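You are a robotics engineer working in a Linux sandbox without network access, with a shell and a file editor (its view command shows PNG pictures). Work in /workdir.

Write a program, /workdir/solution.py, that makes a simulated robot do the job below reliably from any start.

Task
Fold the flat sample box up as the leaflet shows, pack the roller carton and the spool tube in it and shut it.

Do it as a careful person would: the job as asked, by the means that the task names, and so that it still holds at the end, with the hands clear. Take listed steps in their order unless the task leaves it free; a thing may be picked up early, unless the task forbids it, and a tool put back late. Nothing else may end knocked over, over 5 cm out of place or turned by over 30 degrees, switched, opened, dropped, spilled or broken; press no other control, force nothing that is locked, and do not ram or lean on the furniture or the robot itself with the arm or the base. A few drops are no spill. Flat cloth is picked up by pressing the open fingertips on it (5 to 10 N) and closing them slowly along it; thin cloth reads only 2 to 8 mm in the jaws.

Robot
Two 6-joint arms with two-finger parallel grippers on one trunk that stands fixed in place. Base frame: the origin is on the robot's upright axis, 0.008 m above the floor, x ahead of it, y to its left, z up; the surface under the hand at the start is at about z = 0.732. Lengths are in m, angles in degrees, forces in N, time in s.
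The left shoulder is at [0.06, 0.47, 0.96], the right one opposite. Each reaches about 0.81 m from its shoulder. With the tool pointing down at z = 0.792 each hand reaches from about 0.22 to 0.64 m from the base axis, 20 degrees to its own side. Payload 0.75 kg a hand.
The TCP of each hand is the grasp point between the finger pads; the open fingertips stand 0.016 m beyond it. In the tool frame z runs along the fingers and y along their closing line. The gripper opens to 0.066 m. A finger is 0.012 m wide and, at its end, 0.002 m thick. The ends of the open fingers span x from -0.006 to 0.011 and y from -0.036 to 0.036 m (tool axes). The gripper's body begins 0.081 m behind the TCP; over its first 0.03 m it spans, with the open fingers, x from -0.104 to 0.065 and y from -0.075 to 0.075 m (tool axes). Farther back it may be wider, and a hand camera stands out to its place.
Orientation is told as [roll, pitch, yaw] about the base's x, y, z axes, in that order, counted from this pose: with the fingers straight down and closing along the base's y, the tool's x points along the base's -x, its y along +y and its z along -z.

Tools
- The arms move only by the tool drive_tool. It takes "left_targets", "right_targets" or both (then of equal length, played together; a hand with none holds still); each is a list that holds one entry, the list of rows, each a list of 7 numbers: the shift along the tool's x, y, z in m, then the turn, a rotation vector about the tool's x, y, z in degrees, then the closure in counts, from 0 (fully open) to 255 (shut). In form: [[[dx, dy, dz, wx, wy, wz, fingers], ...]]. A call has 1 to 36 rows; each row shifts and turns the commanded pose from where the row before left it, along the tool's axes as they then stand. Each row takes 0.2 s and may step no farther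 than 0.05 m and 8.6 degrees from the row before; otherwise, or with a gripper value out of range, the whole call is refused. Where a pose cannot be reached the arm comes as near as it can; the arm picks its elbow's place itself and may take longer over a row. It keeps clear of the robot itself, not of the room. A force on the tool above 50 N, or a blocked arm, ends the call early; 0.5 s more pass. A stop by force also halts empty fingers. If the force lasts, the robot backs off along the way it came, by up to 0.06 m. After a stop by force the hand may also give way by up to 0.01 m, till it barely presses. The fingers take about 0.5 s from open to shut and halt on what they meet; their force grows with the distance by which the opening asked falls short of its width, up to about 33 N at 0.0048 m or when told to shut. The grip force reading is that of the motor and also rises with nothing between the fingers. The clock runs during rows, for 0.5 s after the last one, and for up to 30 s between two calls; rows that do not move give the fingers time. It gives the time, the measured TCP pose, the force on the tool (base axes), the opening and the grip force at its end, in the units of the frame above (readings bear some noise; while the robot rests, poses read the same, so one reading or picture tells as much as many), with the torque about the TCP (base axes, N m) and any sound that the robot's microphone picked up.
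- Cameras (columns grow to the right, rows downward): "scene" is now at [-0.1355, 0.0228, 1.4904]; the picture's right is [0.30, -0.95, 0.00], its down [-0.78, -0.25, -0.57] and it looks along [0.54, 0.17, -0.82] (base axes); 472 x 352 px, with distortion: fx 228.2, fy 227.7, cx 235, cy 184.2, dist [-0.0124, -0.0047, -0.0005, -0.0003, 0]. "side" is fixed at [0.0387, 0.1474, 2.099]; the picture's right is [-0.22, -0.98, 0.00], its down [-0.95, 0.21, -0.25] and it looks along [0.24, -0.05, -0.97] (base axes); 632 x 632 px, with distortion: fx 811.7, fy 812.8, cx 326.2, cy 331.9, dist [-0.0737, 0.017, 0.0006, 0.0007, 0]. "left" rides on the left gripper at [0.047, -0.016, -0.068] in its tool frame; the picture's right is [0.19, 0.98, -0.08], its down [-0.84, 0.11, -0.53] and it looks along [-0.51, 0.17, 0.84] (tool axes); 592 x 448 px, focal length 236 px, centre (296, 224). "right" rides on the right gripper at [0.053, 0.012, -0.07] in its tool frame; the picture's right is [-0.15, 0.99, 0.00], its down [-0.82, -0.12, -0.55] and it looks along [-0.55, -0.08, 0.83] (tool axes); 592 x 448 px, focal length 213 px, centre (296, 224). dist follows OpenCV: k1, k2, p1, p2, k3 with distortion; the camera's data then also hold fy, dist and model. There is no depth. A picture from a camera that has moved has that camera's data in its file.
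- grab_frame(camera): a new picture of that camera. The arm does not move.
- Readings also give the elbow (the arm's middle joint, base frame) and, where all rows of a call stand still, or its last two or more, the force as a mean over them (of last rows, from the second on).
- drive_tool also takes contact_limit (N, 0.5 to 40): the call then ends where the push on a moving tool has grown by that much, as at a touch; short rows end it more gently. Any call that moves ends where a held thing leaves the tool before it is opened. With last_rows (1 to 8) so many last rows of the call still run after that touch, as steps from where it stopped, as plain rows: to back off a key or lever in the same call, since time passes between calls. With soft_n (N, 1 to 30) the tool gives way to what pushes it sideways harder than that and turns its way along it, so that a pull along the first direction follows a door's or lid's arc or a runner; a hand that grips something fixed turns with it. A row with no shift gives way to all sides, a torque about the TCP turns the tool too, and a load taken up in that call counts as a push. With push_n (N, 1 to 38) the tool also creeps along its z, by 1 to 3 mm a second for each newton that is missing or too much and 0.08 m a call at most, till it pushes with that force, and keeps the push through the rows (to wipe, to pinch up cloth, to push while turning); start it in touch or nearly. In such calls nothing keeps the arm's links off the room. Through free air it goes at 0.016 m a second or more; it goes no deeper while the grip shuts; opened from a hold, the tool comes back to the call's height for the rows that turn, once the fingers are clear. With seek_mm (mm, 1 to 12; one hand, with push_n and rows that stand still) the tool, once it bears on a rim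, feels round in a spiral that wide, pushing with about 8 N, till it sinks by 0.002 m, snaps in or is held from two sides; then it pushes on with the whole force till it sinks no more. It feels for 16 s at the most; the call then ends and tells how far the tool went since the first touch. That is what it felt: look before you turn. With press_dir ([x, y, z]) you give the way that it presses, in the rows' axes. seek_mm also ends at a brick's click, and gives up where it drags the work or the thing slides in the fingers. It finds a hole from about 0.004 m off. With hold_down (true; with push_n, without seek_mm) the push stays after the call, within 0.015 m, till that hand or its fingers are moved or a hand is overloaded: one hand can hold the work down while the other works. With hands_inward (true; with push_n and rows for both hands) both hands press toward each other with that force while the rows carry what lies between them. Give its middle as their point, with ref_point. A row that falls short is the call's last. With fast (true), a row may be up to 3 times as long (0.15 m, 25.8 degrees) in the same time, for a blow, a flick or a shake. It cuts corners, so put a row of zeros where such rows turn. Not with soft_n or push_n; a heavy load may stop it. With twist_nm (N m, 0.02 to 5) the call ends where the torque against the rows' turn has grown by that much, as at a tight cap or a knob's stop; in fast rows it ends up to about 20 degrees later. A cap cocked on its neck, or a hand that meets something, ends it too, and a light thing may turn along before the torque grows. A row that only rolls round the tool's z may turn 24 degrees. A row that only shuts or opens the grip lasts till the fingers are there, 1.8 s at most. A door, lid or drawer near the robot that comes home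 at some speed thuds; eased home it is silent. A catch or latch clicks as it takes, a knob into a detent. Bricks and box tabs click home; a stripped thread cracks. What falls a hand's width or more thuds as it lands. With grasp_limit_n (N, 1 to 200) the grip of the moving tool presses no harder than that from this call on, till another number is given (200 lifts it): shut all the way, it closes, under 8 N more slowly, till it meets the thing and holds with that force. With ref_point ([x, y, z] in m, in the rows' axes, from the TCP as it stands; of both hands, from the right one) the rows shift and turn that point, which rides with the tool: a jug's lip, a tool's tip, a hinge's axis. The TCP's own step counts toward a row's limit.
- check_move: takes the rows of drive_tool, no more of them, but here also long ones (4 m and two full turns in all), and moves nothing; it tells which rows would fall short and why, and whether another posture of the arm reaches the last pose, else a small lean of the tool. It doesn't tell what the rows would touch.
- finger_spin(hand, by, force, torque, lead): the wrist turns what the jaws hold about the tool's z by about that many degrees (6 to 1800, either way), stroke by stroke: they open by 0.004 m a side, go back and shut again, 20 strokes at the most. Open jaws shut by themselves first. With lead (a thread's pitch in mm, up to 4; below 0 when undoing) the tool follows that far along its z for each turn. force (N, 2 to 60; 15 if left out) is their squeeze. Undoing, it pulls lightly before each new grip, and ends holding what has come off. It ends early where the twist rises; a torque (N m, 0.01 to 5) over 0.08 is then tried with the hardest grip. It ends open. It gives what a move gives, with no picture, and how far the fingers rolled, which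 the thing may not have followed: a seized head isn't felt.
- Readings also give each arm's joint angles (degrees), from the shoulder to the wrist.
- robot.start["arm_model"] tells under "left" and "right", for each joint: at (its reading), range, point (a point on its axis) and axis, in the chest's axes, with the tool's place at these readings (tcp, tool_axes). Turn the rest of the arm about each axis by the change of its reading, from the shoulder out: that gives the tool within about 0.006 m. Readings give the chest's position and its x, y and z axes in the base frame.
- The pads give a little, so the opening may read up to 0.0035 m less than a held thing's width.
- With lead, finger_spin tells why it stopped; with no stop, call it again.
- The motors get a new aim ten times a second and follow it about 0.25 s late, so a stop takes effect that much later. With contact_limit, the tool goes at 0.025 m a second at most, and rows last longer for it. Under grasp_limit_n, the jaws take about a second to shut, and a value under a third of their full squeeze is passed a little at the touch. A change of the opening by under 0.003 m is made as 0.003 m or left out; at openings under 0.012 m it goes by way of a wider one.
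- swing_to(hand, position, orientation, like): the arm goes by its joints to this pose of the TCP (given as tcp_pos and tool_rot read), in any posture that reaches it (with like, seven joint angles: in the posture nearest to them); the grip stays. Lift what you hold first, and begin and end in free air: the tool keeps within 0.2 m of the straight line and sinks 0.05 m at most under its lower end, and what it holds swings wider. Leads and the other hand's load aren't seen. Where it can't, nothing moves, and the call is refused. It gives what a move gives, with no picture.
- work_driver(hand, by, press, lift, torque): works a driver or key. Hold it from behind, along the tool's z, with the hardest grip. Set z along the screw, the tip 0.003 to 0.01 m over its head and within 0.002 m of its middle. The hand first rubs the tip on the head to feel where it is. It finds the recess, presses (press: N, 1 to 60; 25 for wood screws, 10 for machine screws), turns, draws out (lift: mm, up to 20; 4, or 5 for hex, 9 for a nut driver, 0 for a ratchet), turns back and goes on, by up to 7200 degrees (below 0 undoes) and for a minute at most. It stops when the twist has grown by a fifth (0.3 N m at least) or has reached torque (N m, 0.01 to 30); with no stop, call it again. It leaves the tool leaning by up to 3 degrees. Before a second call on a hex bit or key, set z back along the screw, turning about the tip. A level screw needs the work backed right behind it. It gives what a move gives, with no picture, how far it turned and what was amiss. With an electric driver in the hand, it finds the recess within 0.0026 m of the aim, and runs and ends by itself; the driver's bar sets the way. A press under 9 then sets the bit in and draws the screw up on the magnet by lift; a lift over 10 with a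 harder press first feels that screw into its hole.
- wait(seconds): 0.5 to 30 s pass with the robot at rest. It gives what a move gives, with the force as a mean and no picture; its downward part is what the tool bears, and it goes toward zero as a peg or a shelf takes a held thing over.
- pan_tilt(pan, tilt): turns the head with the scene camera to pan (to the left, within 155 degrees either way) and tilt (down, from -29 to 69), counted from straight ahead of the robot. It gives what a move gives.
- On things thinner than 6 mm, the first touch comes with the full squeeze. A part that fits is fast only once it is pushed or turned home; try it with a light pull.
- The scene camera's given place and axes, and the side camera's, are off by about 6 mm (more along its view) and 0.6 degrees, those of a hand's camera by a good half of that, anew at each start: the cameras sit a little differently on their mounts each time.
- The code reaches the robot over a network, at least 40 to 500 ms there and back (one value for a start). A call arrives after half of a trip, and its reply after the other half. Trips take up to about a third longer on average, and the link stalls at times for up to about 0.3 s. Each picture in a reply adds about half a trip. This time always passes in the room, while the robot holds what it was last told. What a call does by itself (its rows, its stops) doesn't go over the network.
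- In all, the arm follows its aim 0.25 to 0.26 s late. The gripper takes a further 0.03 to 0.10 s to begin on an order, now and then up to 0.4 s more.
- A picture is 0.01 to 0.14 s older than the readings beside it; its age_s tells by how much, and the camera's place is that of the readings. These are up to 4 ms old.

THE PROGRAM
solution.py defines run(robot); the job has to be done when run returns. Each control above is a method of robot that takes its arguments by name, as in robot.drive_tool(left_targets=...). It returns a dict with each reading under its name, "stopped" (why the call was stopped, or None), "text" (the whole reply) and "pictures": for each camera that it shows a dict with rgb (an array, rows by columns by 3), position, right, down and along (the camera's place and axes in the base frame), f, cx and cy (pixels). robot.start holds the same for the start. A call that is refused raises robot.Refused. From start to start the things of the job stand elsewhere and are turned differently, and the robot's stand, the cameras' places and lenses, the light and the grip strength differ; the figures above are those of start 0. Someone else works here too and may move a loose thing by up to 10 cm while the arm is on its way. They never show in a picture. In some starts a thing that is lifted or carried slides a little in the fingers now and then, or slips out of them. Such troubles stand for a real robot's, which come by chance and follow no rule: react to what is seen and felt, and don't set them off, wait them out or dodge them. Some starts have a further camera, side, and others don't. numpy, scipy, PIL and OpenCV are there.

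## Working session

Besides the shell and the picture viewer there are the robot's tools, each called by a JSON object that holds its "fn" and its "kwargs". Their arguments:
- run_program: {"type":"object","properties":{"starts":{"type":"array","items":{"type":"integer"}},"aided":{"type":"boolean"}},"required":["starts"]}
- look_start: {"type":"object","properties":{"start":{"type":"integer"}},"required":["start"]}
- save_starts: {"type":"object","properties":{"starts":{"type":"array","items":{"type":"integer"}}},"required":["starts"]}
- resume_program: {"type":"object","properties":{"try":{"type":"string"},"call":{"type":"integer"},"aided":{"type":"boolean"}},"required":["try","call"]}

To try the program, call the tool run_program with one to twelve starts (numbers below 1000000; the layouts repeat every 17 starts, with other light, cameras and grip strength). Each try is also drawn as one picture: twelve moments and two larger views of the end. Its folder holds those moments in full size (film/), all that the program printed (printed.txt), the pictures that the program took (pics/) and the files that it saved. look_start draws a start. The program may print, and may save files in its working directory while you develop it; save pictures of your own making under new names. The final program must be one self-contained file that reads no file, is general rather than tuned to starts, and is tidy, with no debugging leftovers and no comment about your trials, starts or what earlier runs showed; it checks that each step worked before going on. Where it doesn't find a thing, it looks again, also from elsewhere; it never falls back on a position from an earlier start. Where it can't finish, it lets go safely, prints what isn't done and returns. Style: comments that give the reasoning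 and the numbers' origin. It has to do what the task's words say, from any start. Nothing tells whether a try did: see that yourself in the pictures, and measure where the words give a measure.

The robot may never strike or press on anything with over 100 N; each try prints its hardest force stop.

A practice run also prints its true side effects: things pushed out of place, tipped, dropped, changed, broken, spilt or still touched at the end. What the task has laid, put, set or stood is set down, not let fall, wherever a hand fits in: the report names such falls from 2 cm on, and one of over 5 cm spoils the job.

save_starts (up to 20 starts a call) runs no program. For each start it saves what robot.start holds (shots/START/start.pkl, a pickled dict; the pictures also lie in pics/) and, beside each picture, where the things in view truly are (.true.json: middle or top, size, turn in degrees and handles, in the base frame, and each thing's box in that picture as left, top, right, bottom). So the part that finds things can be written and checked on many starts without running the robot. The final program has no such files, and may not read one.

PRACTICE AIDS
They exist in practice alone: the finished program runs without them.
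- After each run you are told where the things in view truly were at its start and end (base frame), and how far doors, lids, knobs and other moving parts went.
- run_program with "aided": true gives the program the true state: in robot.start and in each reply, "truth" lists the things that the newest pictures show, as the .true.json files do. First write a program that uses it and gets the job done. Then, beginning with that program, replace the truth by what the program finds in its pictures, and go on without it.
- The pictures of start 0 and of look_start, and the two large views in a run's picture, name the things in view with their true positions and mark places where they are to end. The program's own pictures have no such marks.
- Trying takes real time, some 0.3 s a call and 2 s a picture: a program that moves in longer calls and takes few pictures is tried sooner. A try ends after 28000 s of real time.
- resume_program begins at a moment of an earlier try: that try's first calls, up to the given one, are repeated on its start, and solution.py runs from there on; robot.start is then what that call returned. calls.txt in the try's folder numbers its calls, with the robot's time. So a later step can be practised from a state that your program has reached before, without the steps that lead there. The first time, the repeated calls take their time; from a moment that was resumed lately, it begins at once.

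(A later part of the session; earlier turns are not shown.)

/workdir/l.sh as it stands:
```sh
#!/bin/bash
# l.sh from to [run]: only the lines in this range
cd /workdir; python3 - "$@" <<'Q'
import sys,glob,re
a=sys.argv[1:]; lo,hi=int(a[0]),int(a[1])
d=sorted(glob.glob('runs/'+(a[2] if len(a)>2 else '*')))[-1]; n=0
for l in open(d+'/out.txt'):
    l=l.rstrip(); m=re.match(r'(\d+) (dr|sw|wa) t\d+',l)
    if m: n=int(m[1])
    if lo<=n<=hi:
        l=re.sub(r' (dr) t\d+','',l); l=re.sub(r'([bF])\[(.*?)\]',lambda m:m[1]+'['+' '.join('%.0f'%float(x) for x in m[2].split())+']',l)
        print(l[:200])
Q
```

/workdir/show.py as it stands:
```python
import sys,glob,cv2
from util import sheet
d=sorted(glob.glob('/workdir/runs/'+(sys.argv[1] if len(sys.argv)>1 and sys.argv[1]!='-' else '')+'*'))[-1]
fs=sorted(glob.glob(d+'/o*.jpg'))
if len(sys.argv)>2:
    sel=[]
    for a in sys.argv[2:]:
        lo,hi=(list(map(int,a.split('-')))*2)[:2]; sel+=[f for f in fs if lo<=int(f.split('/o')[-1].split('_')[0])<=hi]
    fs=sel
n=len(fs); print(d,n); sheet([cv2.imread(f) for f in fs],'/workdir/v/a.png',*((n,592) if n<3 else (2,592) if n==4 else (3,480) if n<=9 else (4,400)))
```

```bash
cd /workdir && cat q.py dev/dbg.py dev/full.py; ls runs/061_start58 | head -20
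```

```text
"""q.py run call... : raw replies"""
import sys,pickle,numpy as np
log=pickle.load(open('/workdir/runs/%s/log.pkl'%sys.argv[1],'rb'))
for e in log:
    if str(e[0]) in sys.argv[2:]:
        r=e[3]; print(e[0],e[1],{h:(np.degrees(v[0]).round(1).tolist(),r.get(h+'_joint angles')) for h,v in e[2].items()})
        if '-t' in sys.argv: print([l[:300] for l in r['text'].split('\n') if not l.startswith(('left_','right_','chest','head','truth'))])


def overlay(est, pic, text='', scale=1):
    im = np.clip(255 * (pic.rgb[..., ::-1] / 255) ** 0.75, 0, 255).astype(np.uint8).copy()
    which, agree, on_card = getattr(est, 'agreed', (np.zeros(0, int), [], []))
    uv = pic.project(est.outline(pic, est.frames(), which)[0])
    if pic.camera not in HANDS:
        c = pic.project(est.box_pose()[0] + [0, 0, .03]); r = 0.3 * pic.focal[0] / np.linalg.norm(pic.eye - est.box_pose()[0]); k = 296 / r
        im = cv2.warpAffine(im, np.array([[k, 0, 296 - k * c[0]], [0, k, 224 - k * c[1]]]), (592, 448), flags=cv2.INTER_CUBIC); uv = (uv - c) * k + [296, 224]
    for q, a, c in zip(uv, agree, on_card):
        cv2.circle(im, tuple(np.round(q * 4).astype(int)), 4, ((255, 255, 0) if c else (0, 255, 0)) if a else ((255, 0, 255) if c else (0, 0, 255)), -1, cv2.LINE_AA, 2)
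    if pic.camera in HANDS: im = im[::-1, ::-1].copy()
    cv2.putText(im, text, (4, 18), 0, 0.6, (0, 255, 255), 2)
    return im


import pickle, os, sys, traceback
class Dev:
    more = False; log = []; calls = 0; out = None; n = 0; keys = None
def say(*a):
    if Dev.out is None: Dev.out = open('out.txt', 'w')
    print(*a, file=Dev.out, flush=True)
def f1(v, k=1): return '[' + ' '.join('%.1f' % (x * k) for x in v) + ']'
SHORT = {'left side': 'side+', 'right side': 'side-', 'left front ear': 'front ear+', 'right front ear': 'front ear-', 'left back ear': 'back ear+', 'right back ear': 'back ear-', 'front wall': 'front', 'wall top': 'top', 'inner wall': 'inner', 'back wall': 'back', 'lid': 'lid', 'lid flap': 'flap', 'left lid wing': 'wing+', 'right lid wing': 'wing-'}
def true_angles(r): return {SHORT[t['name'][16:]]: t['now'] for t in r.get('truth', []) if 'now' in t}
def truth_line(r):
    b = [t for t in r.get('truth', []) if t['name'] == 'flat sample box']
    a = ' '.join('%s=%.0f' % (k.replace('ront ear', 'e').replace('ack ear', 'e'), v) for k, v in sorted(true_angles(r).items()) if abs(v) >= 1)
    return ('box %s %.0f t%.0f ' % (f1(b[0]['centre'], 1000).replace('.0', ''), (b[0]['yaw'] + 360) % 360 - 180, b[0]['tilt']) if b else '') + a
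def short(k): return k.replace('ront ear', 'e').replace('ack ear', 'e')
_call = Rig.call
def dev_call(self, tool, **kw):
    try: r = _call(self, tool, **kw)
    except self.robot.Refused as e:
        Dev.calls += Dev.count_refused; say('REFUSED', tool, str(e)[:200]); raise
    Dev.calls += 1
    Dev.log.append((Dev.calls, tool, {h: (a.command.copy(), a.wanted.copy(), a.way.copy()) for h, a in self.arms.items()}, r, pickle.dumps(dev_pack(self)) if tool == 'grab_frame' else None))
    Dev.truth = {**Dev.truth, **true_angles(r)}
    for t in r.get('truth', []):
        if 'centre' in t: Dev.things[t['name']] = t
    if tool in ('drive_tool', 'swing_to', 'wait'):
        s = '%d %s t%.0f' % (Dev.calls, tool[:2], r['t'])
        for h in HANDS:
            if h + '_targets' in kw or kw.get('hand') == h:
                o, R = self.est.box_pose()
                s += ' %s b%s e%s F%s w%.1f' % (h[0].upper(), f1((self.tip(h) - o) @ R, 1000), f1((self.tip(h) - self.aim(h).tip) @ R, 1000), f1(r.get(h + '_mean force', r[h + '_force']) @ R), r[h + '_gripper_width'] * 1000)
                if Dev.more: s += ' T%s g%.0f' % (f1(np.array(r[h + '_torque']) @ R, 10), r[h + '_grasp_force'])
        ex = {k: v for k, v in r.items() if v and not k.startswith(('left_', 'right_', 'left joints', 'right joints', 'chest', 'head')) and k not in ('t', 'text', 'truth', 'pictures', 'stops so far') and not k.startswith('stopped in')}
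        if 'held thing' in str(ex.get('stopped')): s += ' LEFT' + ex.pop('stopped')[14:17]
        tl = truth_line(r)
        ta = {k: round(v) for k, v in true_angles(r).items()}; old = Dev.keys or ('', {}); bx = tl[:tl.find(' ', tl.find(' t') + 1)] if tl.startswith('box') else ''
        ch = ' '.join('%s=%d' % (short(k), v) for k, v in sorted(ta.items()) if abs(v - old[1].get(k, 0)) >= 3)
        num = lambda b: np.array([float(x) for x in re.findall(r'-?\d+', b)])
        if bx and old[0] and (abs(num(bx) - num(old[0])) < [3, 3, 2, 2, 2]).all(): bx = old[0]
        say(s, bx if bx != old[0] else '', ch, ex or ''); Dev.keys = (bx or old[0], {**old[1], **{k: v for k, v in ta.items() if abs(v - old[1].get(k, 0)) >= 3}})
    return r
Rig.call = dev_call; Dev.truth = {}; Dev.things = {}; Dev.count_refused = 0
_fit = Estimate.fit
def dev_fit(self, pic):
    self.agreed = (np.zeros(0, int), [], [])
    f = _fit(self, pic)
    if Dev.calls:
        b = self.x[self.at['box']]; t = Dev.things.get('flat sample box')
        say('   fit', pic.camera, '%.2f' % f[0], f1(b[:3] - (t['centre'] if t else 0), 1000), '%.1f' % (wrap(b[5] - ((t['yaw'] - 180) * DEG if t else 0)) / DEG),
            ' '.join('%s=%.0f(%.0f)' % (short(c), self.angle(c), v) for c, v in sorted(Dev.truth.items()) if abs(self.angle(c) - v) > 4) if t else
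            '| ' + ' '.join('%s=%.0f' % (short(c), self.angle(c)) for c in CREASES if abs(self.angle(c)) > 4))
        cv2.imwrite('o%03d_%s.jpg' % (pic.number, pic.camera), overlay(self, pic, '%d %s %.2f' % (pic.number, pic.camera, f[0])))
    return f
Estimate.fit = dev_fit
_picture = Rig.picture
def dev_picture(self, camera):
    pic = _picture(self, camera); pic.number = Dev.calls
    return pic
Rig.picture = dev_picture
_find_item = Surveyor.find_item
def dev_find_item(self, name, view):
    ok = _find_item(self, name, view); t = Dev.things.get(name); p = self.items.get(name, [np.zeros(3)])[0]
    say('  item', Dev.calls, name[:5], view.pic.camera, '%.2f' % ok if ok else False, f1(p[:2] - (t['centre'][:2] if t else 0), 1000), '%.0f' % (wrap(2 * (p[2] - (t['yaw'] * DEG if t else 0))) / 2 / DEG))
    pic = view.pic; im = np.clip(255 * (pic.rgb[..., ::-1] / 255) ** 0.75, 0, 255).astype(np.uint8).copy()
    if name in self.items: cv2.polylines(im, [cv2.convexHull(np.int32(pic.project(placed(item_corners(name), *self.items[name])).clip(-3000, 3000)))], True, (0, 255, 0) if ok else (0, 0, 255))
    im = cv2.resize(im[::-1, ::-1] if pic.camera in HANDS else im, (592, 448)); cv2.putText(im, '%d %s' % (pic.number, name), (4, 18), 0, 0.6, (0, 255, 255), 2)
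    cv2.imwrite('o%03d_%s.jpg' % (pic.number, pic.camera), im)
    return ok
Surveyor.find_item = dev_find_item
CLASSES = ('Arm', 'Pose', 'Estimate', 'Job')
def dev_pack(o):
    if type(o).__name__ in CLASSES: return ('@', type(o).__name__, dev_pack({k: v for k, v in o.__dict__.items() if k != 'robot'}))
    if isinstance(o, dict): return {k: dev_pack(v) for k, v in o.items()}
    if isinstance(o, list): return [dev_pack(v) for v in o]
    return o
def dev_unpack(o):
    if isinstance(o, tuple) and len(o) == 3 and isinstance(o[0], str) and o[0] == '@':
        x = object.__new__(globals()[o[1]]); x.__dict__.update(dev_unpack(o[2])); return x
    if isinstance(o, dict): return {k: dev_unpack(v) for k, v in o.items()}
    if isinstance(o, list): return [dev_unpack(v) for v in o]
    return o
def checkpoint(rig, name):
    r = rig.call('wait', seconds=0.5)
    pickle.dump((np.array(r['left_tcp_pos'] + r['right_tcp_pos'] + [r['t'] / 1000]), Dev.calls, name, dev_pack(rig), Dev.truth, Dev.things), open('/workdir/ck/%s_%d.pkl' % (os.path.basename(os.getcwd()), Dev.calls), 'wb'))
    say('CHECKPOINT', name, os.path.basename(os.getcwd()), Dev.calls, 't%.0f' % r['t'])
def restore(robot):
    import glob
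    r = robot.start
    if r['t'] == 0: return Job(robot), 0
    k = np.array(r['left_tcp_pos'] + r['right_tcp_pos'] + [r['t'] / 1000])
    best = min((pickle.load(open(f, 'rb')) for f in sorted(glob.glob('/workdir/ck/*_%s_*.pkl' % os.path.basename(os.getcwd()).split('_')[1]))[::-1]), key=lambda c: np.linalg.norm(c[0] - k))
    rig = dev_unpack(best[3]); rig.robot = robot; rig.__dict__.setdefault('locked', ()); rig.__dict__.setdefault('overbent', []); rig.__dict__.setdefault('misses', 0); best[2] > 7 and not rig.locked and rig.set_locked(); Dev.calls = best[1]; Dev.truth, Dev.things = best[4:]; say('restored', best[1], best[2], '%.4f' % np.linalg.norm(best[0] - k))
    return rig, best[2]
def snap(rig, *cams):
    for c in cams:
        pic = rig.picture(c); rig.est.agreed = (np.zeros(0, int), [], [])
        cv2.imwrite('o%03d_%s.jpg' % (Dev.calls, c), overlay(rig.est, pic, '%d %s' % (Dev.calls, c)))
_choose = Planner.choose
def dev_choose(self, what, options, path_of, touched=(), partner=(), dislike=None, limit=2.5):
    import time; t0 = time.process_time(); options = list(options)
    try: o = _choose(self, what, options, path_of, touched, partner, dislike, limit); bad = None
    except Stuck as e: o = _choose(self, what, options, path_of, touched, partner, dislike, 1e12); bad = e
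    m = {}
    for p, f in path_of(*o):
        for n, v in self.margins(o[0], p, f, touched, partner): m[n] = min(m.get(n, 99), v)
    low = ' '.join('%s=%.0f' % nv for nv in m.items() if nv[1] < 15)
    if not what.startswith(('move the', 'look from')) or min(m.values()) < 5: say('  plan', what, *(x if isinstance(x, (str, tuple, dict, type(None))) else '%g' % round(float(x), 3) for x in o), '|', low, '%.0fs' % (time.process_time() - t0))
    if bad: raise bad
    return o
Planner.choose = dev_choose
_let_go = Job.let_go
def dev_let_go(self):
    e = sys.exc_info()
    if e[1]: say('MISHAP', Dev.calls, str(e[1])[:150], '@', '>'.join(f.name for f in traceback.extract_tb(e[2])[1:] if not f.name.startswith(('dev_', '<'))))
    Dev.mishaps += bool(e[1])
    if Dev.mishaps > Dev.allowed: raise SystemError('mishap')
    _let_go(self)
Job.let_go = dev_let_go; Dev.mishaps = 0; Dev.allowed = 99; Dev.until = 99
def run(robot):
    job, at = restore(robot)
    try:
        for number, (name, step) in list(enumerate(job.steps()))[at:Dev.until]:
            say('STEP', number, name)
            mishap = job.attempt(step)
            if mishap: say('FAILED', mishap); print('FAILED', number); return
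            checkpoint(job, number + 1)
        job.let_go(); job.call('wait', seconds=30); job.call('wait', seconds=30); job.picture('scene')
        say('DONE', Dev.mishaps, ' '.join('%s=%.0f' % (c, Dev.truth.get(c, 0)) for c in ('back', 'lid', 'flap', 'wing+', 'wing-', 'top', 'inner'))); print('DONE')
    except Exception as e: say('EXC', traceback.format_exc()[-30 if isinstance(e, SystemError) else -700:]); print("EXC")
    finally: pickle.dump(Dev.log, open('log.pkl', 'wb'))
def restore_log(robot, name, call):
    """state at the picture that follows this call"""
    log = pickle.load(open('/workdir/runs/%s/log.pkl' % name, 'rb'))
    for e in log:
        if e[0] <= call:
            Dev.truth = {**Dev.truth, **true_angles(e[3])}
            for t in e[3].get('truth', []):
                if 'centre' in t: Dev.things[t['name']] = t
    rig = dev_unpack(pickle.loads([e for e in log if e[0] == call + 1][0][4])); rig.robot = robot; Dev.calls = call
    return rig
Dev.allowed = 2
calls.txt
film
film.png
log.pkl
o005_scene.jpg
o007_left.jpg
o008_scene.jpg
o010_left.jpg
o011_scene.jpg
o013_left.jpg
o014_scene.jpg
o016_scene.jpg
o017_scene.jpg
o020_left.jpg
o022_left.jpg
o030_scene.jpg
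o033_right.jpg
o034_scene.jpg
o036_right.jpg
o037_scene.jpg
```

```bash
cd /workdir && ./l.sh 183 220 061_start58 | grep -A0 "fit\|plan" | cut -c1-200; python3 show.py 061_start58 200-201 209-210
```

```text
   fit right 0.60 [9.4 2.4 -0.2] 0.8 side+=8(22)
   fit scene 0.76 [7.0 1.7 -0.2] 0.6 side+=10(22)
   fit right 0.81 [2.6 1.2 -0.2] 0.0
   fit scene 0.92 [2.1 1.5 -0.2] 0.1
   fit right 0.79 [2.8 1.0 -0.2] 0.0
   fit scene 0.92 [2.4 1.3 -0.2] 0.1
   fit right 0.80 [2.9 1.0 -0.2] 0.0
   fit scene 0.92 [2.2 1.4 -0.3] 0.0
   fit right 0.82 [2.9 0.5 -0.2] 0.0 back=29(-0)
   fit scene 0.55 [2.3 1.1 -0.2] -0.1 back=28(-0)
   fit right 0.80 [2.8 1.1 -0.2] 0.0
   fit scene 0.92 [2.3 1.4 -0.2] 0.0
   fit right 0.80 [2.8 1.0 -0.2] 0.0 side+=26(22)
   fit scene 0.92 [2.3 1.4 -0.3] 0.0
   fit right 0.78 [2.8 1.2 -0.2] -0.0 lid=40(0) side+=27(22)
   fit scene 0.64 [2.0 1.2 -0.2] -0.1 lid=44(0)
   fit right 0.78 [2.9 1.1 -0.2] 0.0 side+=27(22)
   fit scene 0.92 [2.3 1.4 -0.2] 0.0
   fit right 0.80 [2.8 1.0 -0.2] 0.0 wing-=14(0)
   fit scene 0.91 [2.3 1.4 -0.3] 0.0 wing-=11(0)
   fit right 0.78 [2.8 1.2 -0.2] 0.0 wing-=36(0)
   fit scene 0.86 [2.6 1.4 -0.2] 0.1 wing-=36(0)
  plan lever up a side right 40 side+ -1 25 10 |  0s
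--
   fit right 0.85 [2.6 1.4 -0.2] 0.0
--
   fit right 0.24 [14.5 2.4 -0.3] -1.2
   fit scene 0.61 [7.6 1.7 -0.3] -0.7 side+=16(36) side-=79(75)
   fit right 0.77 [2.1 0.7 -0.2] 0.3
   fit scene 0.67 [2.6 1.2 -0.2] 0.2
   fit right 0.19 [23.4 1.6 -0.2] 0.2
   fit scene 0.21 [20.2 1.6 -0.2] 0.4 side-=68(75)
   fit right 0.78 [2.4 0.6 -0.2] 0.2
   fit scene 0.70 [3.2 1.1 -0.2] 0.2 side-=81(75)
   fit right 0.77 [2.5 0.7 -0.2] 0.2
   fit scene 0.71 [3.0 1.2 -0.2] 0.2 side-=81(75)
   fit right 0.79 [2.5 0.5 -0.2] 0.2 back=28(-0)
   fit scene 0.38 [3.0 0.9 -0.2] 0.2 back=26(-0) side-=81(75)
   fit right 0.77 [2.5 0.7 -0.2] 0.2
   fit scene 0.70 [3.1 1.2 -0.2] 0.2 side-=81(75)
   fit right 0.77 [2.5 0.7 -0.2] 0.2
   fit scene 0.70 [3.1 1.2 -0.2] 0.2 side-=81(75)
   fit right 0.74 [2.4 1.0 -0.2] 0.2 lid=41(0)
   fit scene 0.44 [3.4 1.4 -0.3] 0.2 lid=46(0) side+=30(36) side-=81(75)
   fit right 0.76 [2.5 0.8 -0.2] 0.2 side-=63(75)
   fit scene 0.69 [2.4 1.2 -0.3] 0.2 fe-=6(-0) side-=58(75)
   fit right 0.76 [2.4 0.8 -0.2] 0.2 side-=89(75)
   fit scene 0.67 [2.7 1.1 -0.2] 0.2 side-=87(75)
   fit right 0.76 [2.5 0.9 -0.2] 0.2 be-=6(0) side-=40(75)
   fit scene 0.88 [2.3 1.1 -0.3] 0.2 be-=5(0) fe-=-5(-0) side-=40(75)
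   fit right 0.78 [2.5 0.6 -0.2] 0.2
   fit scene 0.70 [2.9 1.2 -0.2] 0.2 side-=85(75)
   fit right 0.76 [2.5 0.9 -0.2] 0.2 be-=6(0) fe-=-20(-0) side-=41(75)
   fit scene 0.88 [2.3 1.1 -0.2] 0.2 be-=5(0) fe-=-20(-0) side-=41(75)
   fit right 0.76 [2.5 0.9 -0.2] 0.2 be-=6(0) fe-=10(-0) side-=41(75)
   fit scene 0.88 [2.4 1.2 -0.2] 0.2 be-=5(0) fe-=11(-0) side-=41(75)
   fit right 0.76 [2.5 0.9 -0.2] 0.2 be-=6(0) fe-=35(-0) side-=41(75)
   fit scene 0.86 [2.4 1.2 -0.2] 0.2 be-=5(0) fe-=34(-0) side-=41(75)
   fit right 0.70 [2.4 0.9 -0.2] 0.2 be-=-9(0) fe-=-5(-0) side-=40(75)
   fit scene 0.87 [2.3 1.1 -0.2] 0.2 be-=-9(0) fe-=-5(-0) side-=40(75)
   fit right 0.78 [2.4 0.8 -0.2] 0.2 be-=18(0) fe-=-5(-0) side-=40(75)
   fit scene 0.86 [2.3 1.2 -0.3] 0.2 be-=19(0) fe-=-5(-0) side-=40(75)
   fit right 0.75 [2.4 0.7 -0.2] 0.2 be-=44(0) fe-=-5(-0) side-=41(75)
   fit scene 0.84 [2.4 1.1 -0.2] 0.2 be-=44(0) fe-=-5(-0) side-=41(75)
   fit right 0.71 [2.5 0.8 -0.2] 0.2 be-=6(0) fe-=-5(-0) side-=41(75) wing-=-15(0)
   fit scene 0.88 [2.2 1.1 -0.2] 0.2 be-=5(0) fe-=-5(-0) side-=41(75) wing-=-15(0)
   fit right 0.76 [2.5 0.9 -0.2] 0.2 be-=6(0) fe-=-5(-0) side-=41(75) wing-=14(0)
   fit scene 0.88 [2.2 1.1 -0.3] 0.2 be-=5(0) fe-=-5(-0) side-=41(75) wing-=13(0)
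   fit right 0.75 [2.2 1.3 -0.2] 0.1 be-=6(0) fe-=-5(-0) side-=41(75) wing-=36(0)
   fit scene 0.87 [1.9 1.3 -0.2] 0.1 be-=5(0) fe-=-5(-0) side-=41(75) wing-=36(0)
  plan take a side right 1 side- -1 -20 0 | deck=-38 4s
--
   fit right 0.78 [2.3 1.0 -0.2] 0.2 be-=7(0) fe-=-5(-0) side-=42(75)
   fit scene 0.88 [2.4 1.2 -0.3] 0.2 be-=6(0) fe-=-5(-0) side-=41(75)
   fit right 0.76 [2.3 0.9 -0.2] 0.2 be-=7(0) fe-=-5(-0) side-=43(75)
   fit scene 0.88 [2.5 1.1 -0.3] 0.2 be-=6(0) fe-=-5(-0) side-=42(75)
   fit right 0.80 [2.4 1.0 -0.2] 0.2 back=7(-0) be-=6(0) fe-=-5(-0) lid=-9(0) side-=42(75) wing-=-4(0)
   fit scene 0.89 [2.4 1.1 -0.2] 0.1 back=6(-0) be-=6(0) fe-=-6(-0) lid=-7(0) side-=41(75)
   fit right 0.70 [2.5 1.4 -0.3] 0.2 back=36(-0) be-=9(0) fe-=-5(-0) side-=42(75)
   fit scene 0.50 [2.2 1.1 -0.2] 0.1 back=36(-0) be-=6(0) fe-=-5(-0) lid=4(0) side-=41(75)
   fit right 0.78 [2.4 1.0 -0.2] 0.2 be-=6(0) fe-=-5(-0) side-=42(75)
   fit scene 0.88 [2.4 1.2 -0.3] 0.2 be-=6(0) fe-=-5(-0) side-=42(75)
   fit right 0.78 [2.4 1.0 -0.2] 0.2 be-=7(0) fe-=-5(-0) side-=42(75)
   fit scene 0.88 [2.4 1.2 -0.3] 0.2 be-=6(0) fe-=-5(-0) side-=42(75)
   fit right 0.65 [2.3 1.6 -0.3] 0.2 be-=6(0) fe-=-5(-0) lid=40(0) side-=42(75)
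   fit scene 0.58 [2.5 1.4 -0.3] 0.2 be-=5(0) fe-=-5(-0) lid=46(0) side-=41(75)
   fit right 0.78 [2.5 1.1 -0.2] 0.2 be-=10(0) fe-=-5(-0) side-=31(75)
   fit scene 0.88 [2.5 1.2 -0.2] 0.2 be-=9(0) fe-=-6(-0) side-=32(75)
   fit right 0.78 [2.3 0.9 -0.2] 0.2 fe-=-5(-0) side-=57(75)
   fit scene 0.81 [2.4 1.2 -0.3] 0.2 fe-=-7(-0) side-=55(75)
   fit right 0.78 [2.4 1.1 -0.2] 0.2 be-=5(0) fe-=-5(-0) side-=2(75)
   fit scene 0.88 [2.6 1.1 -0.3] 0.2 fe-=-5(-0) side-=0(75)
   fit right 0.80 [2.1 0.5 -0.3] 0.2 fe-=-5(-0)
   fit scene 0.68 [3.1 1.0 -0.3] 0.2 fe-=-4(-0)
   fit right 0.78 [2.4 1.0 -0.2] 0.2 be-=6(0) fe-=10(-0) side-=42(75)
   fit scene 0.87 [2.5 1.2 -0.3] 0.2 be-=5(0) fe-=10(-0) side-=43(75)
   fit right 0.78 [2.4 1.0 -0.2] 0.2 be-=6(0) fe-=35(-0) side-=42(75)
   fit scene 0.85 [2.5 1.2 -0.3] 0.2 be-=6(0) fe-=34(-0) side-=42(75)
   fit right 0.73 [2.2 0.9 -0.2] 0.2 be-=-9(0) fe-=-5(-0) side-=41(75)
   fit scene 0.87 [2.4 1.1 -0.3] 0.2 be-=-10(0) fe-=-5(-0) side-=39(75)
   fit right 0.78 [2.3 0.9 -0.2] 0.2 be-=17(0) fe-=-5(-0) side-=39(75)
   fit scene 0.86 [2.4 1.1 -0.3] 0.2 be-=18(0) fe-=-5(-0) side-=37(75)
   fit right 0.78 [2.2 0.8 -0.2] 0.2 be-=42(0) fe-=-5(-0) side-=40(75)
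   fit scene 0.84 [2.5 1.0 -0.3] 0.2 be-=42(0) fe-=-5(-0) side-=41(75)
   fit right 0.78 [2.4 1.0 -0.2] 0.2 be-=6(0) fe-=-5(-0) side-=42(75)
   fit scene 0.88 [2.4 1.2 -0.2] 0.2 be-=6(0) fe-=-5(-0) side-=42(75)
   fit right 0.76 [2.3 0.9 -0.3] 0.2 be-=6(0) fe-=-5(-0) side-=42(75) wing-=6(0)
   fit scene 0.88 [2.6 1.1 -0.3] 0.2 be-=6(0) fe-=-6(-0) side-=41(75) wing-=6(0)
   fit right 0.74 [2.2 1.0 -0.2] 0.1 be-=7(0) fe-=-5(-0) side-=43(75) wing-=34(0)
   fit scene 0.88 [2.4 1.2 -0.3] 0.2 be-=6(0) fe-=-5(-0) side-=42(75) wing-=34(0)
--
   fit scene 0.87 [2.3 1.1 -0.3] 0.2 be-=5(0) fe-=-5(-0) side-=41(75)
   fit right 0.78 [2.3 1.2 -0.3] 0.2 be-=6(0) fe-=-5(-0) side-=44(75)
--
   fit scene 0.84 [2.1 1.1 -0.3] 0.2 be-=5(0) fe-=-6(-0) side-=45(75)
   fit right 0.64 [2.2 1.1 -0.4] 0.2 be-=5(0) fe-=-6(-0) side-=45(75)
--
   fit scene 0.87 [2.2 1.1 -0.4] 0.2 be-=5(0) fe-=-6(-0) side-=45(75)
   fit left 0.84 [2.2 1.1 -0.4] 0.2 be-=5(0) fe-=-6(-0) side-=45(75)
--
   fit scene 0.90 [2.2 1.1 -0.5] 0.2 be-=4(0) fe-=-6(-0) side-=45(75)
   fit left 0.85 [2.1 1.1 -0.4] 0.2 be-=5(0) fe-=-6(-0) side-=45(75)
  plan take a side right 1 side- -1 -20 0 | deck=-37 4s
/workdir/runs/061_start58 4
```

View /workdir/v/a.png

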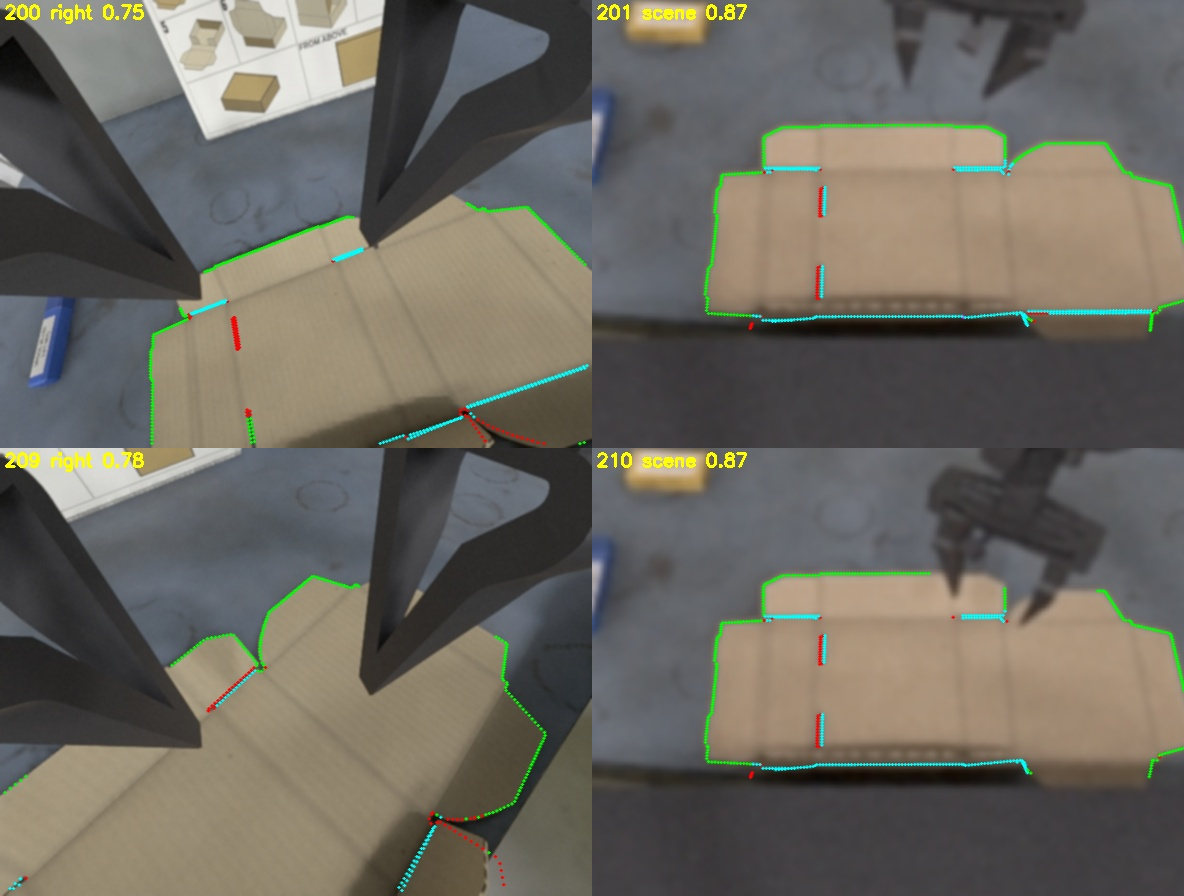

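```bash
cd /workdir && cat src/b_vision.py | sed -n 1,400p
```

```text
# ---------------------------------------------------------------- pictures

class Picture:
    """One camera picture with its lens. The pose is the given one until it is corrected."""

    def __init__(self, camera, data):
        self.camera = camera
        self.rgb = cv2.GaussianBlur(data["rgb"].astype(np.float32), (0, 0), 0.8)
        self.size = np.array(self.rgb.shape[1::-1])
        self.focal = np.array([data["f"], data.get("fy", data["f"])])
        self.centre = np.array([data["cx"], data["cy"]]) - 0.5
        self.dist = np.array(data.get("dist", np.zeros(5)), float)
        u, _, v = np.linalg.svd(np.array([data["right"], data["down"], data["along"]]).T)
        self.given = (np.array(data["position"], float), u @ v)
        self.eye, self.axes = self.given
        red, blue = self.rgb[..., 0], self.rgb[..., 2]
        self.warmth = (red - blue) / (red + blue + 12)     # hardly changed by shade
        self.brown = (red - 0.8 * blue) / 25               # linear, so that blur does not shift an edge
        self.light = np.log(self.rgb.sum(-1) + 20)

    def project(self, points):
        d = (points - self.eye) @ self.axes
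        xy = d[..., :2] / np.maximum(d[..., 2:], 1e-3)
        if self.dist.any():
            k1, k2, p1, p2, k3 = self.dist
            x, y = xy[..., 0], xy[..., 1]
            r2 = np.minimum(x * x + y * y, 3.0)
            k = 1 + r2 * (k1 + r2 * (k2 + r2 * k3))
            xy = np.stack([x * k + 2 * p1 * x * y + p2 * (r2 + 2 * x * x),
                           y * k + p1 * (r2 + 2 * y * y) + 2 * p2 * x * y], -1)
        return xy * self.focal + self.centre

    def shows(self, points, margin=2):
        uv = self.project(points)
        ahead = (points - self.eye) @ self.axes[:, 2] > 0.015
        return ahead & (uv > margin).all(-1) & (uv < self.size - 1 - margin).all(-1)

    def rays(self, uv):
        lens = np.array([[self.focal[0], 0, self.centre[0]], [0, self.focal[1], self.centre[1]], [0, 0, 1]])
        xy = cv2.undistortPoints(uv[:, None].astype(float), lens, self.dist)[:, 0]
        return np.c_[xy, np.ones(len(xy))] @ self.axes.T


def sample(image, uv):
    return map_coordinates(image, [uv[..., 1], uv[..., 0]], order=1, mode="nearest")


def card_hits(frames, eye, rays):
    """For each panel and ray, the multiple of the ray at which it meets the panel (or inf)."""
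    hits = np.full((len(NAMES), len(rays)), np.inf)
    for number, name in enumerate(NAMES):
        R, t = frames[name]
        o, d = (eye - t) @ R, rays @ R
        k = -o[2] / np.where(abs(d[:, 2]) < 1e-9, 1e-9, d[:, 2])
        meets = (k > 0) & (panel_at(o[0] + k * d[:, 0], o[1] + k * d[:, 1]) == number)
        hits[number, meets] = k[meets]
    return hits


def solid_hits(solids, eye, rays):
    """The multiple of each ray at which it first enters one of the (planes, margin) solids."""
    first = np.full(len(rays), np.inf)
    for planes, margin in solids:
        gap = planes[:, :3] @ eye + planes[:, 3] - margin
        if gap.max() < 0:
            continue                   # the eye is inside this one
        rate = rays @ planes[:, :3].T
        k = -gap / np.where(abs(rate) < 1e-12, 1e-12, rate)
        enter = np.where(rate < 0, k, 0).max(1)
        leave = np.where(rate >= 0, k, np.inf).min(1)
        first = np.where(enter < leave, np.minimum(first, enter), first)
    return first


DECK = solid(brick((-300, 170), (-600, 600), (790, 833)))     # seen in the head camera


# ---------------------------------------------------------------- the estimate

class Estimate:
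    """One Kalman filter over all that the pictures can tell: the arms' errors, the cameras'
    mounts, the box's pose and its crease angles. The blank itself is the calibration target."""

    def __init__(self, start):
        # Spreads follow the robot's description: some degrees in the wrist, some mm in the rest.
        arm = np.r_[np.array([1, 1, 1, 2.5, 2.5, 2.5, 0.5, 0.7, 1.2, 1.2, 0.7]) * DEG,
                    [6 * MM] * 3, [0.5 * DEG] * 2]
        blocks = {"box": [0.02, 0.02, 0.012, 1e-4, 1e-4, 5 * DEG], "creases": [1e-4] * len(CREASES)}
        for hand in HANDS:
            blocks[hand + " arm"] = arm
            blocks[hand + " rest"] = self.REST
            blocks[hand] = [3 * MM, 3 * MM, 7 * MM] + [0.4 * DEG] * 3
        for camera in ("scene", "side"):
            blocks[camera] = [6 * MM, 6 * MM, 12 * MM] + [0.7 * DEG] * 3
        ends = np.cumsum([len(b) for b in blocks.values()])
        self.at = {k: np.arange(e - len(b), e) for (k, b), e in zip(blocks.items(), ends)}
        self.at.update({c: self.at["creases"][i] for i, c in enumerate(CREASES)}, place=self.at["box"][[0, 1, 5]])
        self.x = np.zeros(ends[-1])
        self.x[self.at["box"][:3]] = 0.4, 0, 0.74      # somewhere ahead, at about the bench's told height
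        self.P = np.diag(np.concatenate(list(blocks.values())) ** 2)
        self.card_warmth = {}
        self.joints, self.opening, self.mount = {}, {}, {}
        self.take_readings(start)
        for hand in HANDS:
            tip, R = forward(hand, self.joints[hand])[:2]
            eye, axes = Picture(hand, start["pictures"][hand]).given
            self.mount[hand] = ((eye - tip) @ R, R.T @ axes)

    # What the fitted arm model leaves unexplained at any one pose.
    REST = np.array([1.0 * MM] * 3 + [0.25 * DEG] * 3)

    def take_readings(self, reply):
        for hand in HANDS:
            R = Rotation.from_euler("xyz", reply[hand + "_tool_rot"], degrees=True).as_matrix() @ DOWN
            self.move_arm(hand, inverse(hand, reply[hand + "_tcp_pos"] + TIP * R[:, 2], R))
            self.opening[hand] = reply[hand + "_gripper_width"]

    def move_arm(self, hand, q):
        """The unexplained rest belongs to a posture, so it fades as the joints turn."""
        keep = math.exp(-np.linalg.norm(wrap(q - self.joints.get(hand, q))) / (60 * DEG))
        i = self.at[hand + " rest"]
        self.x[i] *= keep
        self.P[i] *= keep
        self.P[:, i] *= keep
        self.P[i, i] += (1 - keep ** 2) * self.REST ** 2
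        self.joints[hand] = q

    def hand_pose(self, hand, q=None, slopes=False):
        """Where the fingertips truly are at these joint readings."""
        q = self.joints[hand] if q is None else q
        a, rest = self.x[self.at[hand + " arm"]], self.x[self.at[hand + " rest"]]
        load = weight_torques(hand, q)
        true = q + a[:6] + np.r_[0, a[6:11]] * load
        tip, R = forward(hand, true)[:2]
        lean, arm = rot([a[14], a[15], 0]), tip - SHOULDER[hand]
        pose = (SHOULDER[hand] + lean @ arm + a[11:14] + rest[:3], rot(rest[3:]) @ lean @ R)
        if not slopes:
            return pose
        J, A = jacobian(hand, true), np.zeros((6, len(self.x)))
        A[:, self.at[hand + " arm"]] = np.c_[J, (J * load)[:, 1:], np.eye(6)[:, :3],
                                             np.r_[np.cross(EX, arm), EX], np.r_[np.cross(EY, arm), EY]]
        A[:, self.at[hand + " rest"]] = np.eye(6)
        return (*pose, A)

    def joints_for(self, hand, tip, R, rounds=3):
        """The joint readings at which the fingertips truly have this pose."""
        aim, axes = np.array(tip, float), R
        for _ in range(rounds):
            p, Q = self.hand_pose(hand, inverse(hand, aim, axes))
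            aim, axes = aim + np.clip(tip - p, -0.03, 0.03), R @ Q.T @ axes
        return inverse(hand, aim, axes)

    def place_camera(self, pic):
        """Corrects the picture's pose; returns that pose's slopes by the state."""
        A = np.zeros((6, len(self.x)))
        eye, axes = pic.given
        if pic.camera in HANDS:
            tip, R, A = self.hand_pose(pic.camera, slopes=True)
            offset, turn = self.mount[pic.camera]
            eye, axes = tip + R @ offset, R @ turn
            A[:3] += np.cross(A[3:].T, eye - tip).T
        i = self.at[pic.camera]
        pic.eye, pic.axes = eye + axes @ self.x[i[:3]], axes @ rot(self.x[i[3:]])
        A[:3, i[:3]] = A[3:, i[3:]] = axes
        return A

    def box_pose(self):
        b = self.x[self.at["box"]]
        return b[:3], rot([b[3], b[4], 0]) @ rz(b[5])

    def angles(self):
        return dict(zip(CREASES, self.x[self.at["creases"]]))

    def angle(self, crease):
        return self.x[self.at[crease]] / DEG

    def doubt(self, crease):
        return math.sqrt(self.P[self.at[crease], self.at[crease]]) / DEG

    def frames(self):
        return folded(self.angles(), *self.box_pose())

    def reset(self, i, value, spread):
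        self.x[i] = value
        self.P[i] = 0
        self.P[:, i] = 0
        self.P[i, i] = np.square(spread)

    def expect(self, crease, degrees, spread):
        self.reset(self.at[crease], degrees * DEG, spread * DEG)

    def loosen_box(self, doubt=2.5):
        """Any touch may have shifted the box, by about so many mm, and bent creases creep."""
        i, creases = self.at["place"], self.at["creases"]
        self.P[i, i] += np.square([doubt * MM, doubt * MM, 0.8 * math.sqrt(doubt) * DEG])
        floor = np.where(self.x[creases] > 4 * DEG, 2.5 * DEG, 0.8 * DEG) ** 2
        self.P[creases, creases] = np.maximum(self.P[creases, creases], floor)

    def robot_solids(self, camera):
        solids = [(DECK, 0.01)]
        for hand in HANDS:
            tip, R = self.hand_pose(hand)
            # Of its own hand, a camera sees only the fingers.
            count, margin = (4, 1.5 * MM) if hand == camera else (None, 6 * MM)
            solids += [(solid(tip + part @ R.T), margin) for part in hand_parts(self.opening[hand])[:count]]
            points = forward(hand, self.joints[hand])[3]
            cube = brick(*[(-40, 40)] * 3)
            solids += [(solid(np.vstack([points[k] + cube, points[k + 1] + cube])), 0) for k in (1, 2)]
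        return solids

    def outline(self, pic, frames, which):
        """The chosen edge samples as this camera sees them: place, way along and way out.
        Where the cut face is turned to the camera, the outline is the card's far rim."""
        R = np.array([frames[n][0] for n in NAMES])[EDGE_PANEL[which]]
        t = np.array([frames[n][1] for n in NAMES])[EDGE_PANEL[which]]
        p = t + np.einsum("nij,nj->ni", R, EDGE_POINT[which])
        out, face = np.einsum("nij,nj->ni", R, EDGE_NORMAL[which]), R[:, :, 2]
        view = pic.eye - p
        rim = -np.sign((view * face).sum(1) * (view * out).sum(1))
        p = p + rim[:, None] * face * CARD / 2
        along = np.cross(face, out)
        across = unit(np.cross(along, pic.eye - p) + 1e-12)
        across *= np.where((across * out).sum(1) < 0, -1, 1)[:, None]
        return p, along, across

    def visible_edges(self, pic, frames, solids, which):
        """Those of the edge samples that are in plain view, and whether card lies behind them."""
        bend = np.array([frames[c][0][:, 2] @ frames[PANELS[c][0]][0][:, 2] for c in CREASES] + [0])
        which = which[bend[EDGE_CREASE[which]] < math.cos(35 * DEG)]
        p, _, across = self.outline(pic, frames, which)
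        rays = p - pic.eye
        far = np.linalg.norm(rays, axis=1)
        beside = across * (3 * far / pic.focal[0])[:, None]
        seen = pic.shows(p, 4)
        for shift in (-beside, beside):
            hits = card_hits(frames, pic.eye, rays + shift)
            hits[EDGE_PANEL[which], np.arange(len(which))] = np.inf
            seen &= hits.min(0) > 1 - (5 * MM + 6 * far / pic.focal[0]) / far
            seen &= solid_hits(solids, pic.eye, rays + shift) > 1
        on_card = np.isfinite(hits.min(0))
        return which[seen], on_card[seen]

    def card_mask(self, pic):
        """1 on card, 0 elsewhere. The bench is 0.19 to 0.38 less warm than the card under any
        light, the black hands and the white leaflet lie between, the yellow carton far above."""
        card = self.card_warmth.get(pic.camera)
        low, high = (0.085, 0.5) if card is None else (card - 0.12, card + 0.22)
        return np.clip(np.minimum(pic.warmth - low, high - pic.warmth) / 0.06 + 0.5, 0, 1)

    def edge_strength(self, pic, mask, uv, normal, steps, on_card):
        """How much like the expected edge the picture is, at these steps along each normal."""
        at = uv[:, None] + steps[None, :, None] * normal[:, None]

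        def across(image, pixels):
            return sample(image, at - pixels * normal[:, None]), sample(image, at + pixels * normal[:, None])
        inside, outside = across(mask, 2.0)
        warm = np.subtract(*across(pic.brown, 1.0))
        shade = np.subtract(*across(pic.light, 1.0))
        # Before the white leaflet, card is no browner, but it is much darker.
        dark = np.subtract(*across(pic.rgb[..., 2], 1.0)) / -30 * (np.subtract(*across(pic.light, 2.5)) < -0.2)
        free = inside * (1 - 0.8 * outside) * np.maximum(warm, dark).clip(0)
        return np.where(on_card[:, None], inside * outside * abs(shade) / 0.1, free)

    def fit(self, pic):
        """Draws the model's edges onto those of the picture. The measurements are trusted more
        from round to round, and each is sought only as far off as the estimate is unsure."""
        x0, information = self.x.copy(), np.linalg.inv(self.P)
        P, mask = self.P, self.card_mask(pic)
        for turn, slack in enumerate((40, 20, 10, 5, 2, 0, 0)):
            A = self.place_camera(pic)
            frames = self.frames()
            if turn in (0, 2, 4):
                which, on_card = self.visible_edges(pic, frames, self.robot_solids(pic.camera),
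                                                    np.arange(len(EDGE_PANEL)))
                if len(which) < 10:
                    self.x = x0
                    return 0.0, 0
            p, along, across = self.outline(pic, frames, which)
            uv = pic.project(p)
            slope = np.stack([(pic.project(p + 1e-5 * e) - uv) / 1e-5 for e in np.eye(3)], -1)
            normal = unit(np.einsum("nij,nj->ni", slope, along)[:, ::-1] * [1, -1] + 1e-9)
            normal *= np.sign(np.einsum("ni,nij,nj->n", normal, slope, across))[:, None]
            g = np.einsum("ni,nij->nj", normal, slope)
            J = -np.c_[g, np.cross(p - pic.eye, g)] @ A
            J[:, self.at["box"]] = np.c_[g, np.cross(p - frames["bottom"][1], g)]
            for k, crease in enumerate(CREASES):
                (R, t), (_, at, out, _) = frames[crease], PANELS[crease]
                J[:, self.at[crease]] = (np.cross(p - t - R @ at, g) @ R @ np.cross(out, EZ)
                                         * HANGS[EDGE_PANEL[which], k])
            own = np.hypot(0.5, 0.4 * MM * np.linalg.norm(g, axis=1)) * np.where(on_card, 1.6, 1)
            unsure = np.minimum(np.sqrt(((J @ P) * J).sum(1) + 4 * own ** 2), 25)
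            steps = np.arange(-1, 1.001, 1 / 50) * max(2.5 * unsure.max(), 8)
            strength = self.edge_strength(pic, mask, uv, normal, steps, on_card)
            peak = (strength >= np.roll(strength, 1, 1)) & (strength > np.roll(strength, -1, 1))
            score = np.minimum(strength, 1) * peak * np.exp(-0.5 * (steps / (1.5 * unsure[:, None])) ** 2)
            best = score[:, 1:-1].argmax(1) + 1
            a, b, c = (strength[np.arange(len(best)), best + k] for k in (-1, 0, 1))
            miss = steps[best] + (steps[1] - steps[0]) * np.clip(
                0.5 * (a - c) / np.minimum(a - 2 * b + c, -1e-6), -1, 1)
            found = (b > 0.35) & (abs(miss) < 3 * unsure)
            trust = found * np.minimum(b, 1) / ((2.5 * own) ** 2 + slack ** 2)
            change = np.zeros(len(x0))
            for shrink in (1, 0.6, 0.35):
                scale = np.maximum(shrink * unsure, 1.5 * own)
                w = trust / (1 + ((miss - J @ change) / scale) ** 2) ** 2
                P = np.linalg.inv(information + (J.T * w) @ J)
                change = P @ (J.T @ (w * miss) + information @ (x0 - self.x))
            self.x = self.x + change
        agree = found & (abs(miss - J @ change) < 3 * own)
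        self.P = (P + P.T) / 2
        self.place_camera(pic)
        self.agreed = (which, agree, on_card)
        free = agree & ~on_card
        if free.sum() > 40 and pic.camera not in self.card_warmth:
            self.card_warmth[pic.camera] = float(np.median(sample(pic.warmth, (uv - 4 * normal)[free])))
        return free.sum() / max((~on_card).sum(), 1), (~on_card).sum()

    def fit_fingers(self, pic):
        """The open fingers' outline in their own camera tells how that sits on its bracket."""
        i = self.at[pic.camera]
        offset, turn = self.mount[pic.camera]
        share = np.linspace(0.12, 0.88, 8)[:, None]
        ends = [finger_end(side, self.opening[pic.camera]) for side in (1, -1)]
        rims = [(e[a] + share * (e[b] - e[a]), e[b] - e[a], e.mean(0))
                for e in ends for a, b in ((0, 2), (0, 4), (3, 7))]
        p, along, middle = (np.vstack([np.broadcast_to(r[k], (8, 3)) for r in rims]) for k in range(3))

        def seen(m, points):
            pic.eye, pic.axes = offset + turn @ m[:3], turn @ rot(m[3:])
            return pic.project(points)
        uv = seen(self.x[i], p)
        normal = unit((seen(self.x[i], p + 0.01 * along) - uv)[:, ::-1] * [1, -1])
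        normal *= np.sign(((uv - seen(self.x[i], middle)) * normal).sum(1))[:, None]
        red = np.log(pic.rgb[..., 0] + 10)

        def step_up(at, n):
            return sample(red, at + 1.5 * n) - sample(red, at - 1.5 * n)
        # The bracket may be 10 mm off, which is many pixels this near: search before fitting.
        tries = np.random.default_rng(0).multivariate_normal(self.x[i], 1.5 * self.P[np.ix_(i, i)], 3000)
        m = max(tries, key=lambda m: np.clip(step_up(seen(m, p), 2 * normal), 0, 0.5).sum())
        for reach in (6, 3, 2):
            uv, steps = seen(m, p), np.arange(-reach, reach, 0.1)
            rise = step_up(uv[:, None] + steps[:, None] * normal[:, None], normal[:, None])
            rise *= sample(pic.rgb[..., 0], uv[:, None] + steps[:, None] * normal[:, None]) + 10
            miss = steps[rise.argmax(1)]
            w = (rise.max(1) > 25) / (1 + (2 * miss / reach) ** 2) ** 2 / 1.5 ** 2
            J = np.zeros((len(p), len(self.x)))
            J[:, i] = np.array([((seen(m + 1e-5 * e, p) - uv) * normal).sum(1) / 1e-5 for e in np.eye(6)]).T
            P = np.linalg.inv(np.linalg.inv(self.P) + (J.T * w) @ J)
            x = self.x + P @ J.T @ (w * (miss + J[:, i] @ (m - self.x[i])))
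            m = x[i]
        good = ((rise.max(1) > 25) & (abs(miss) < 1.2)).reshape(2, -1).mean(1).min() > 0.6
        if good:
            self.x, self.P = x, (P + P.T) / 2
        self.place_camera(pic)
        return good

    def attach(self, pic):
        """A hand's picture carries that arm's newest reading in its camera's place."""
        if pic.camera in HANDS:
            offset, turn = self.mount[pic.camera]
            R = pic.given[1] @ turn.T
            self.move_arm(pic.camera, inverse(pic.camera, pic.given[0] - R @ offset, R))
        self.place_camera(pic)
```

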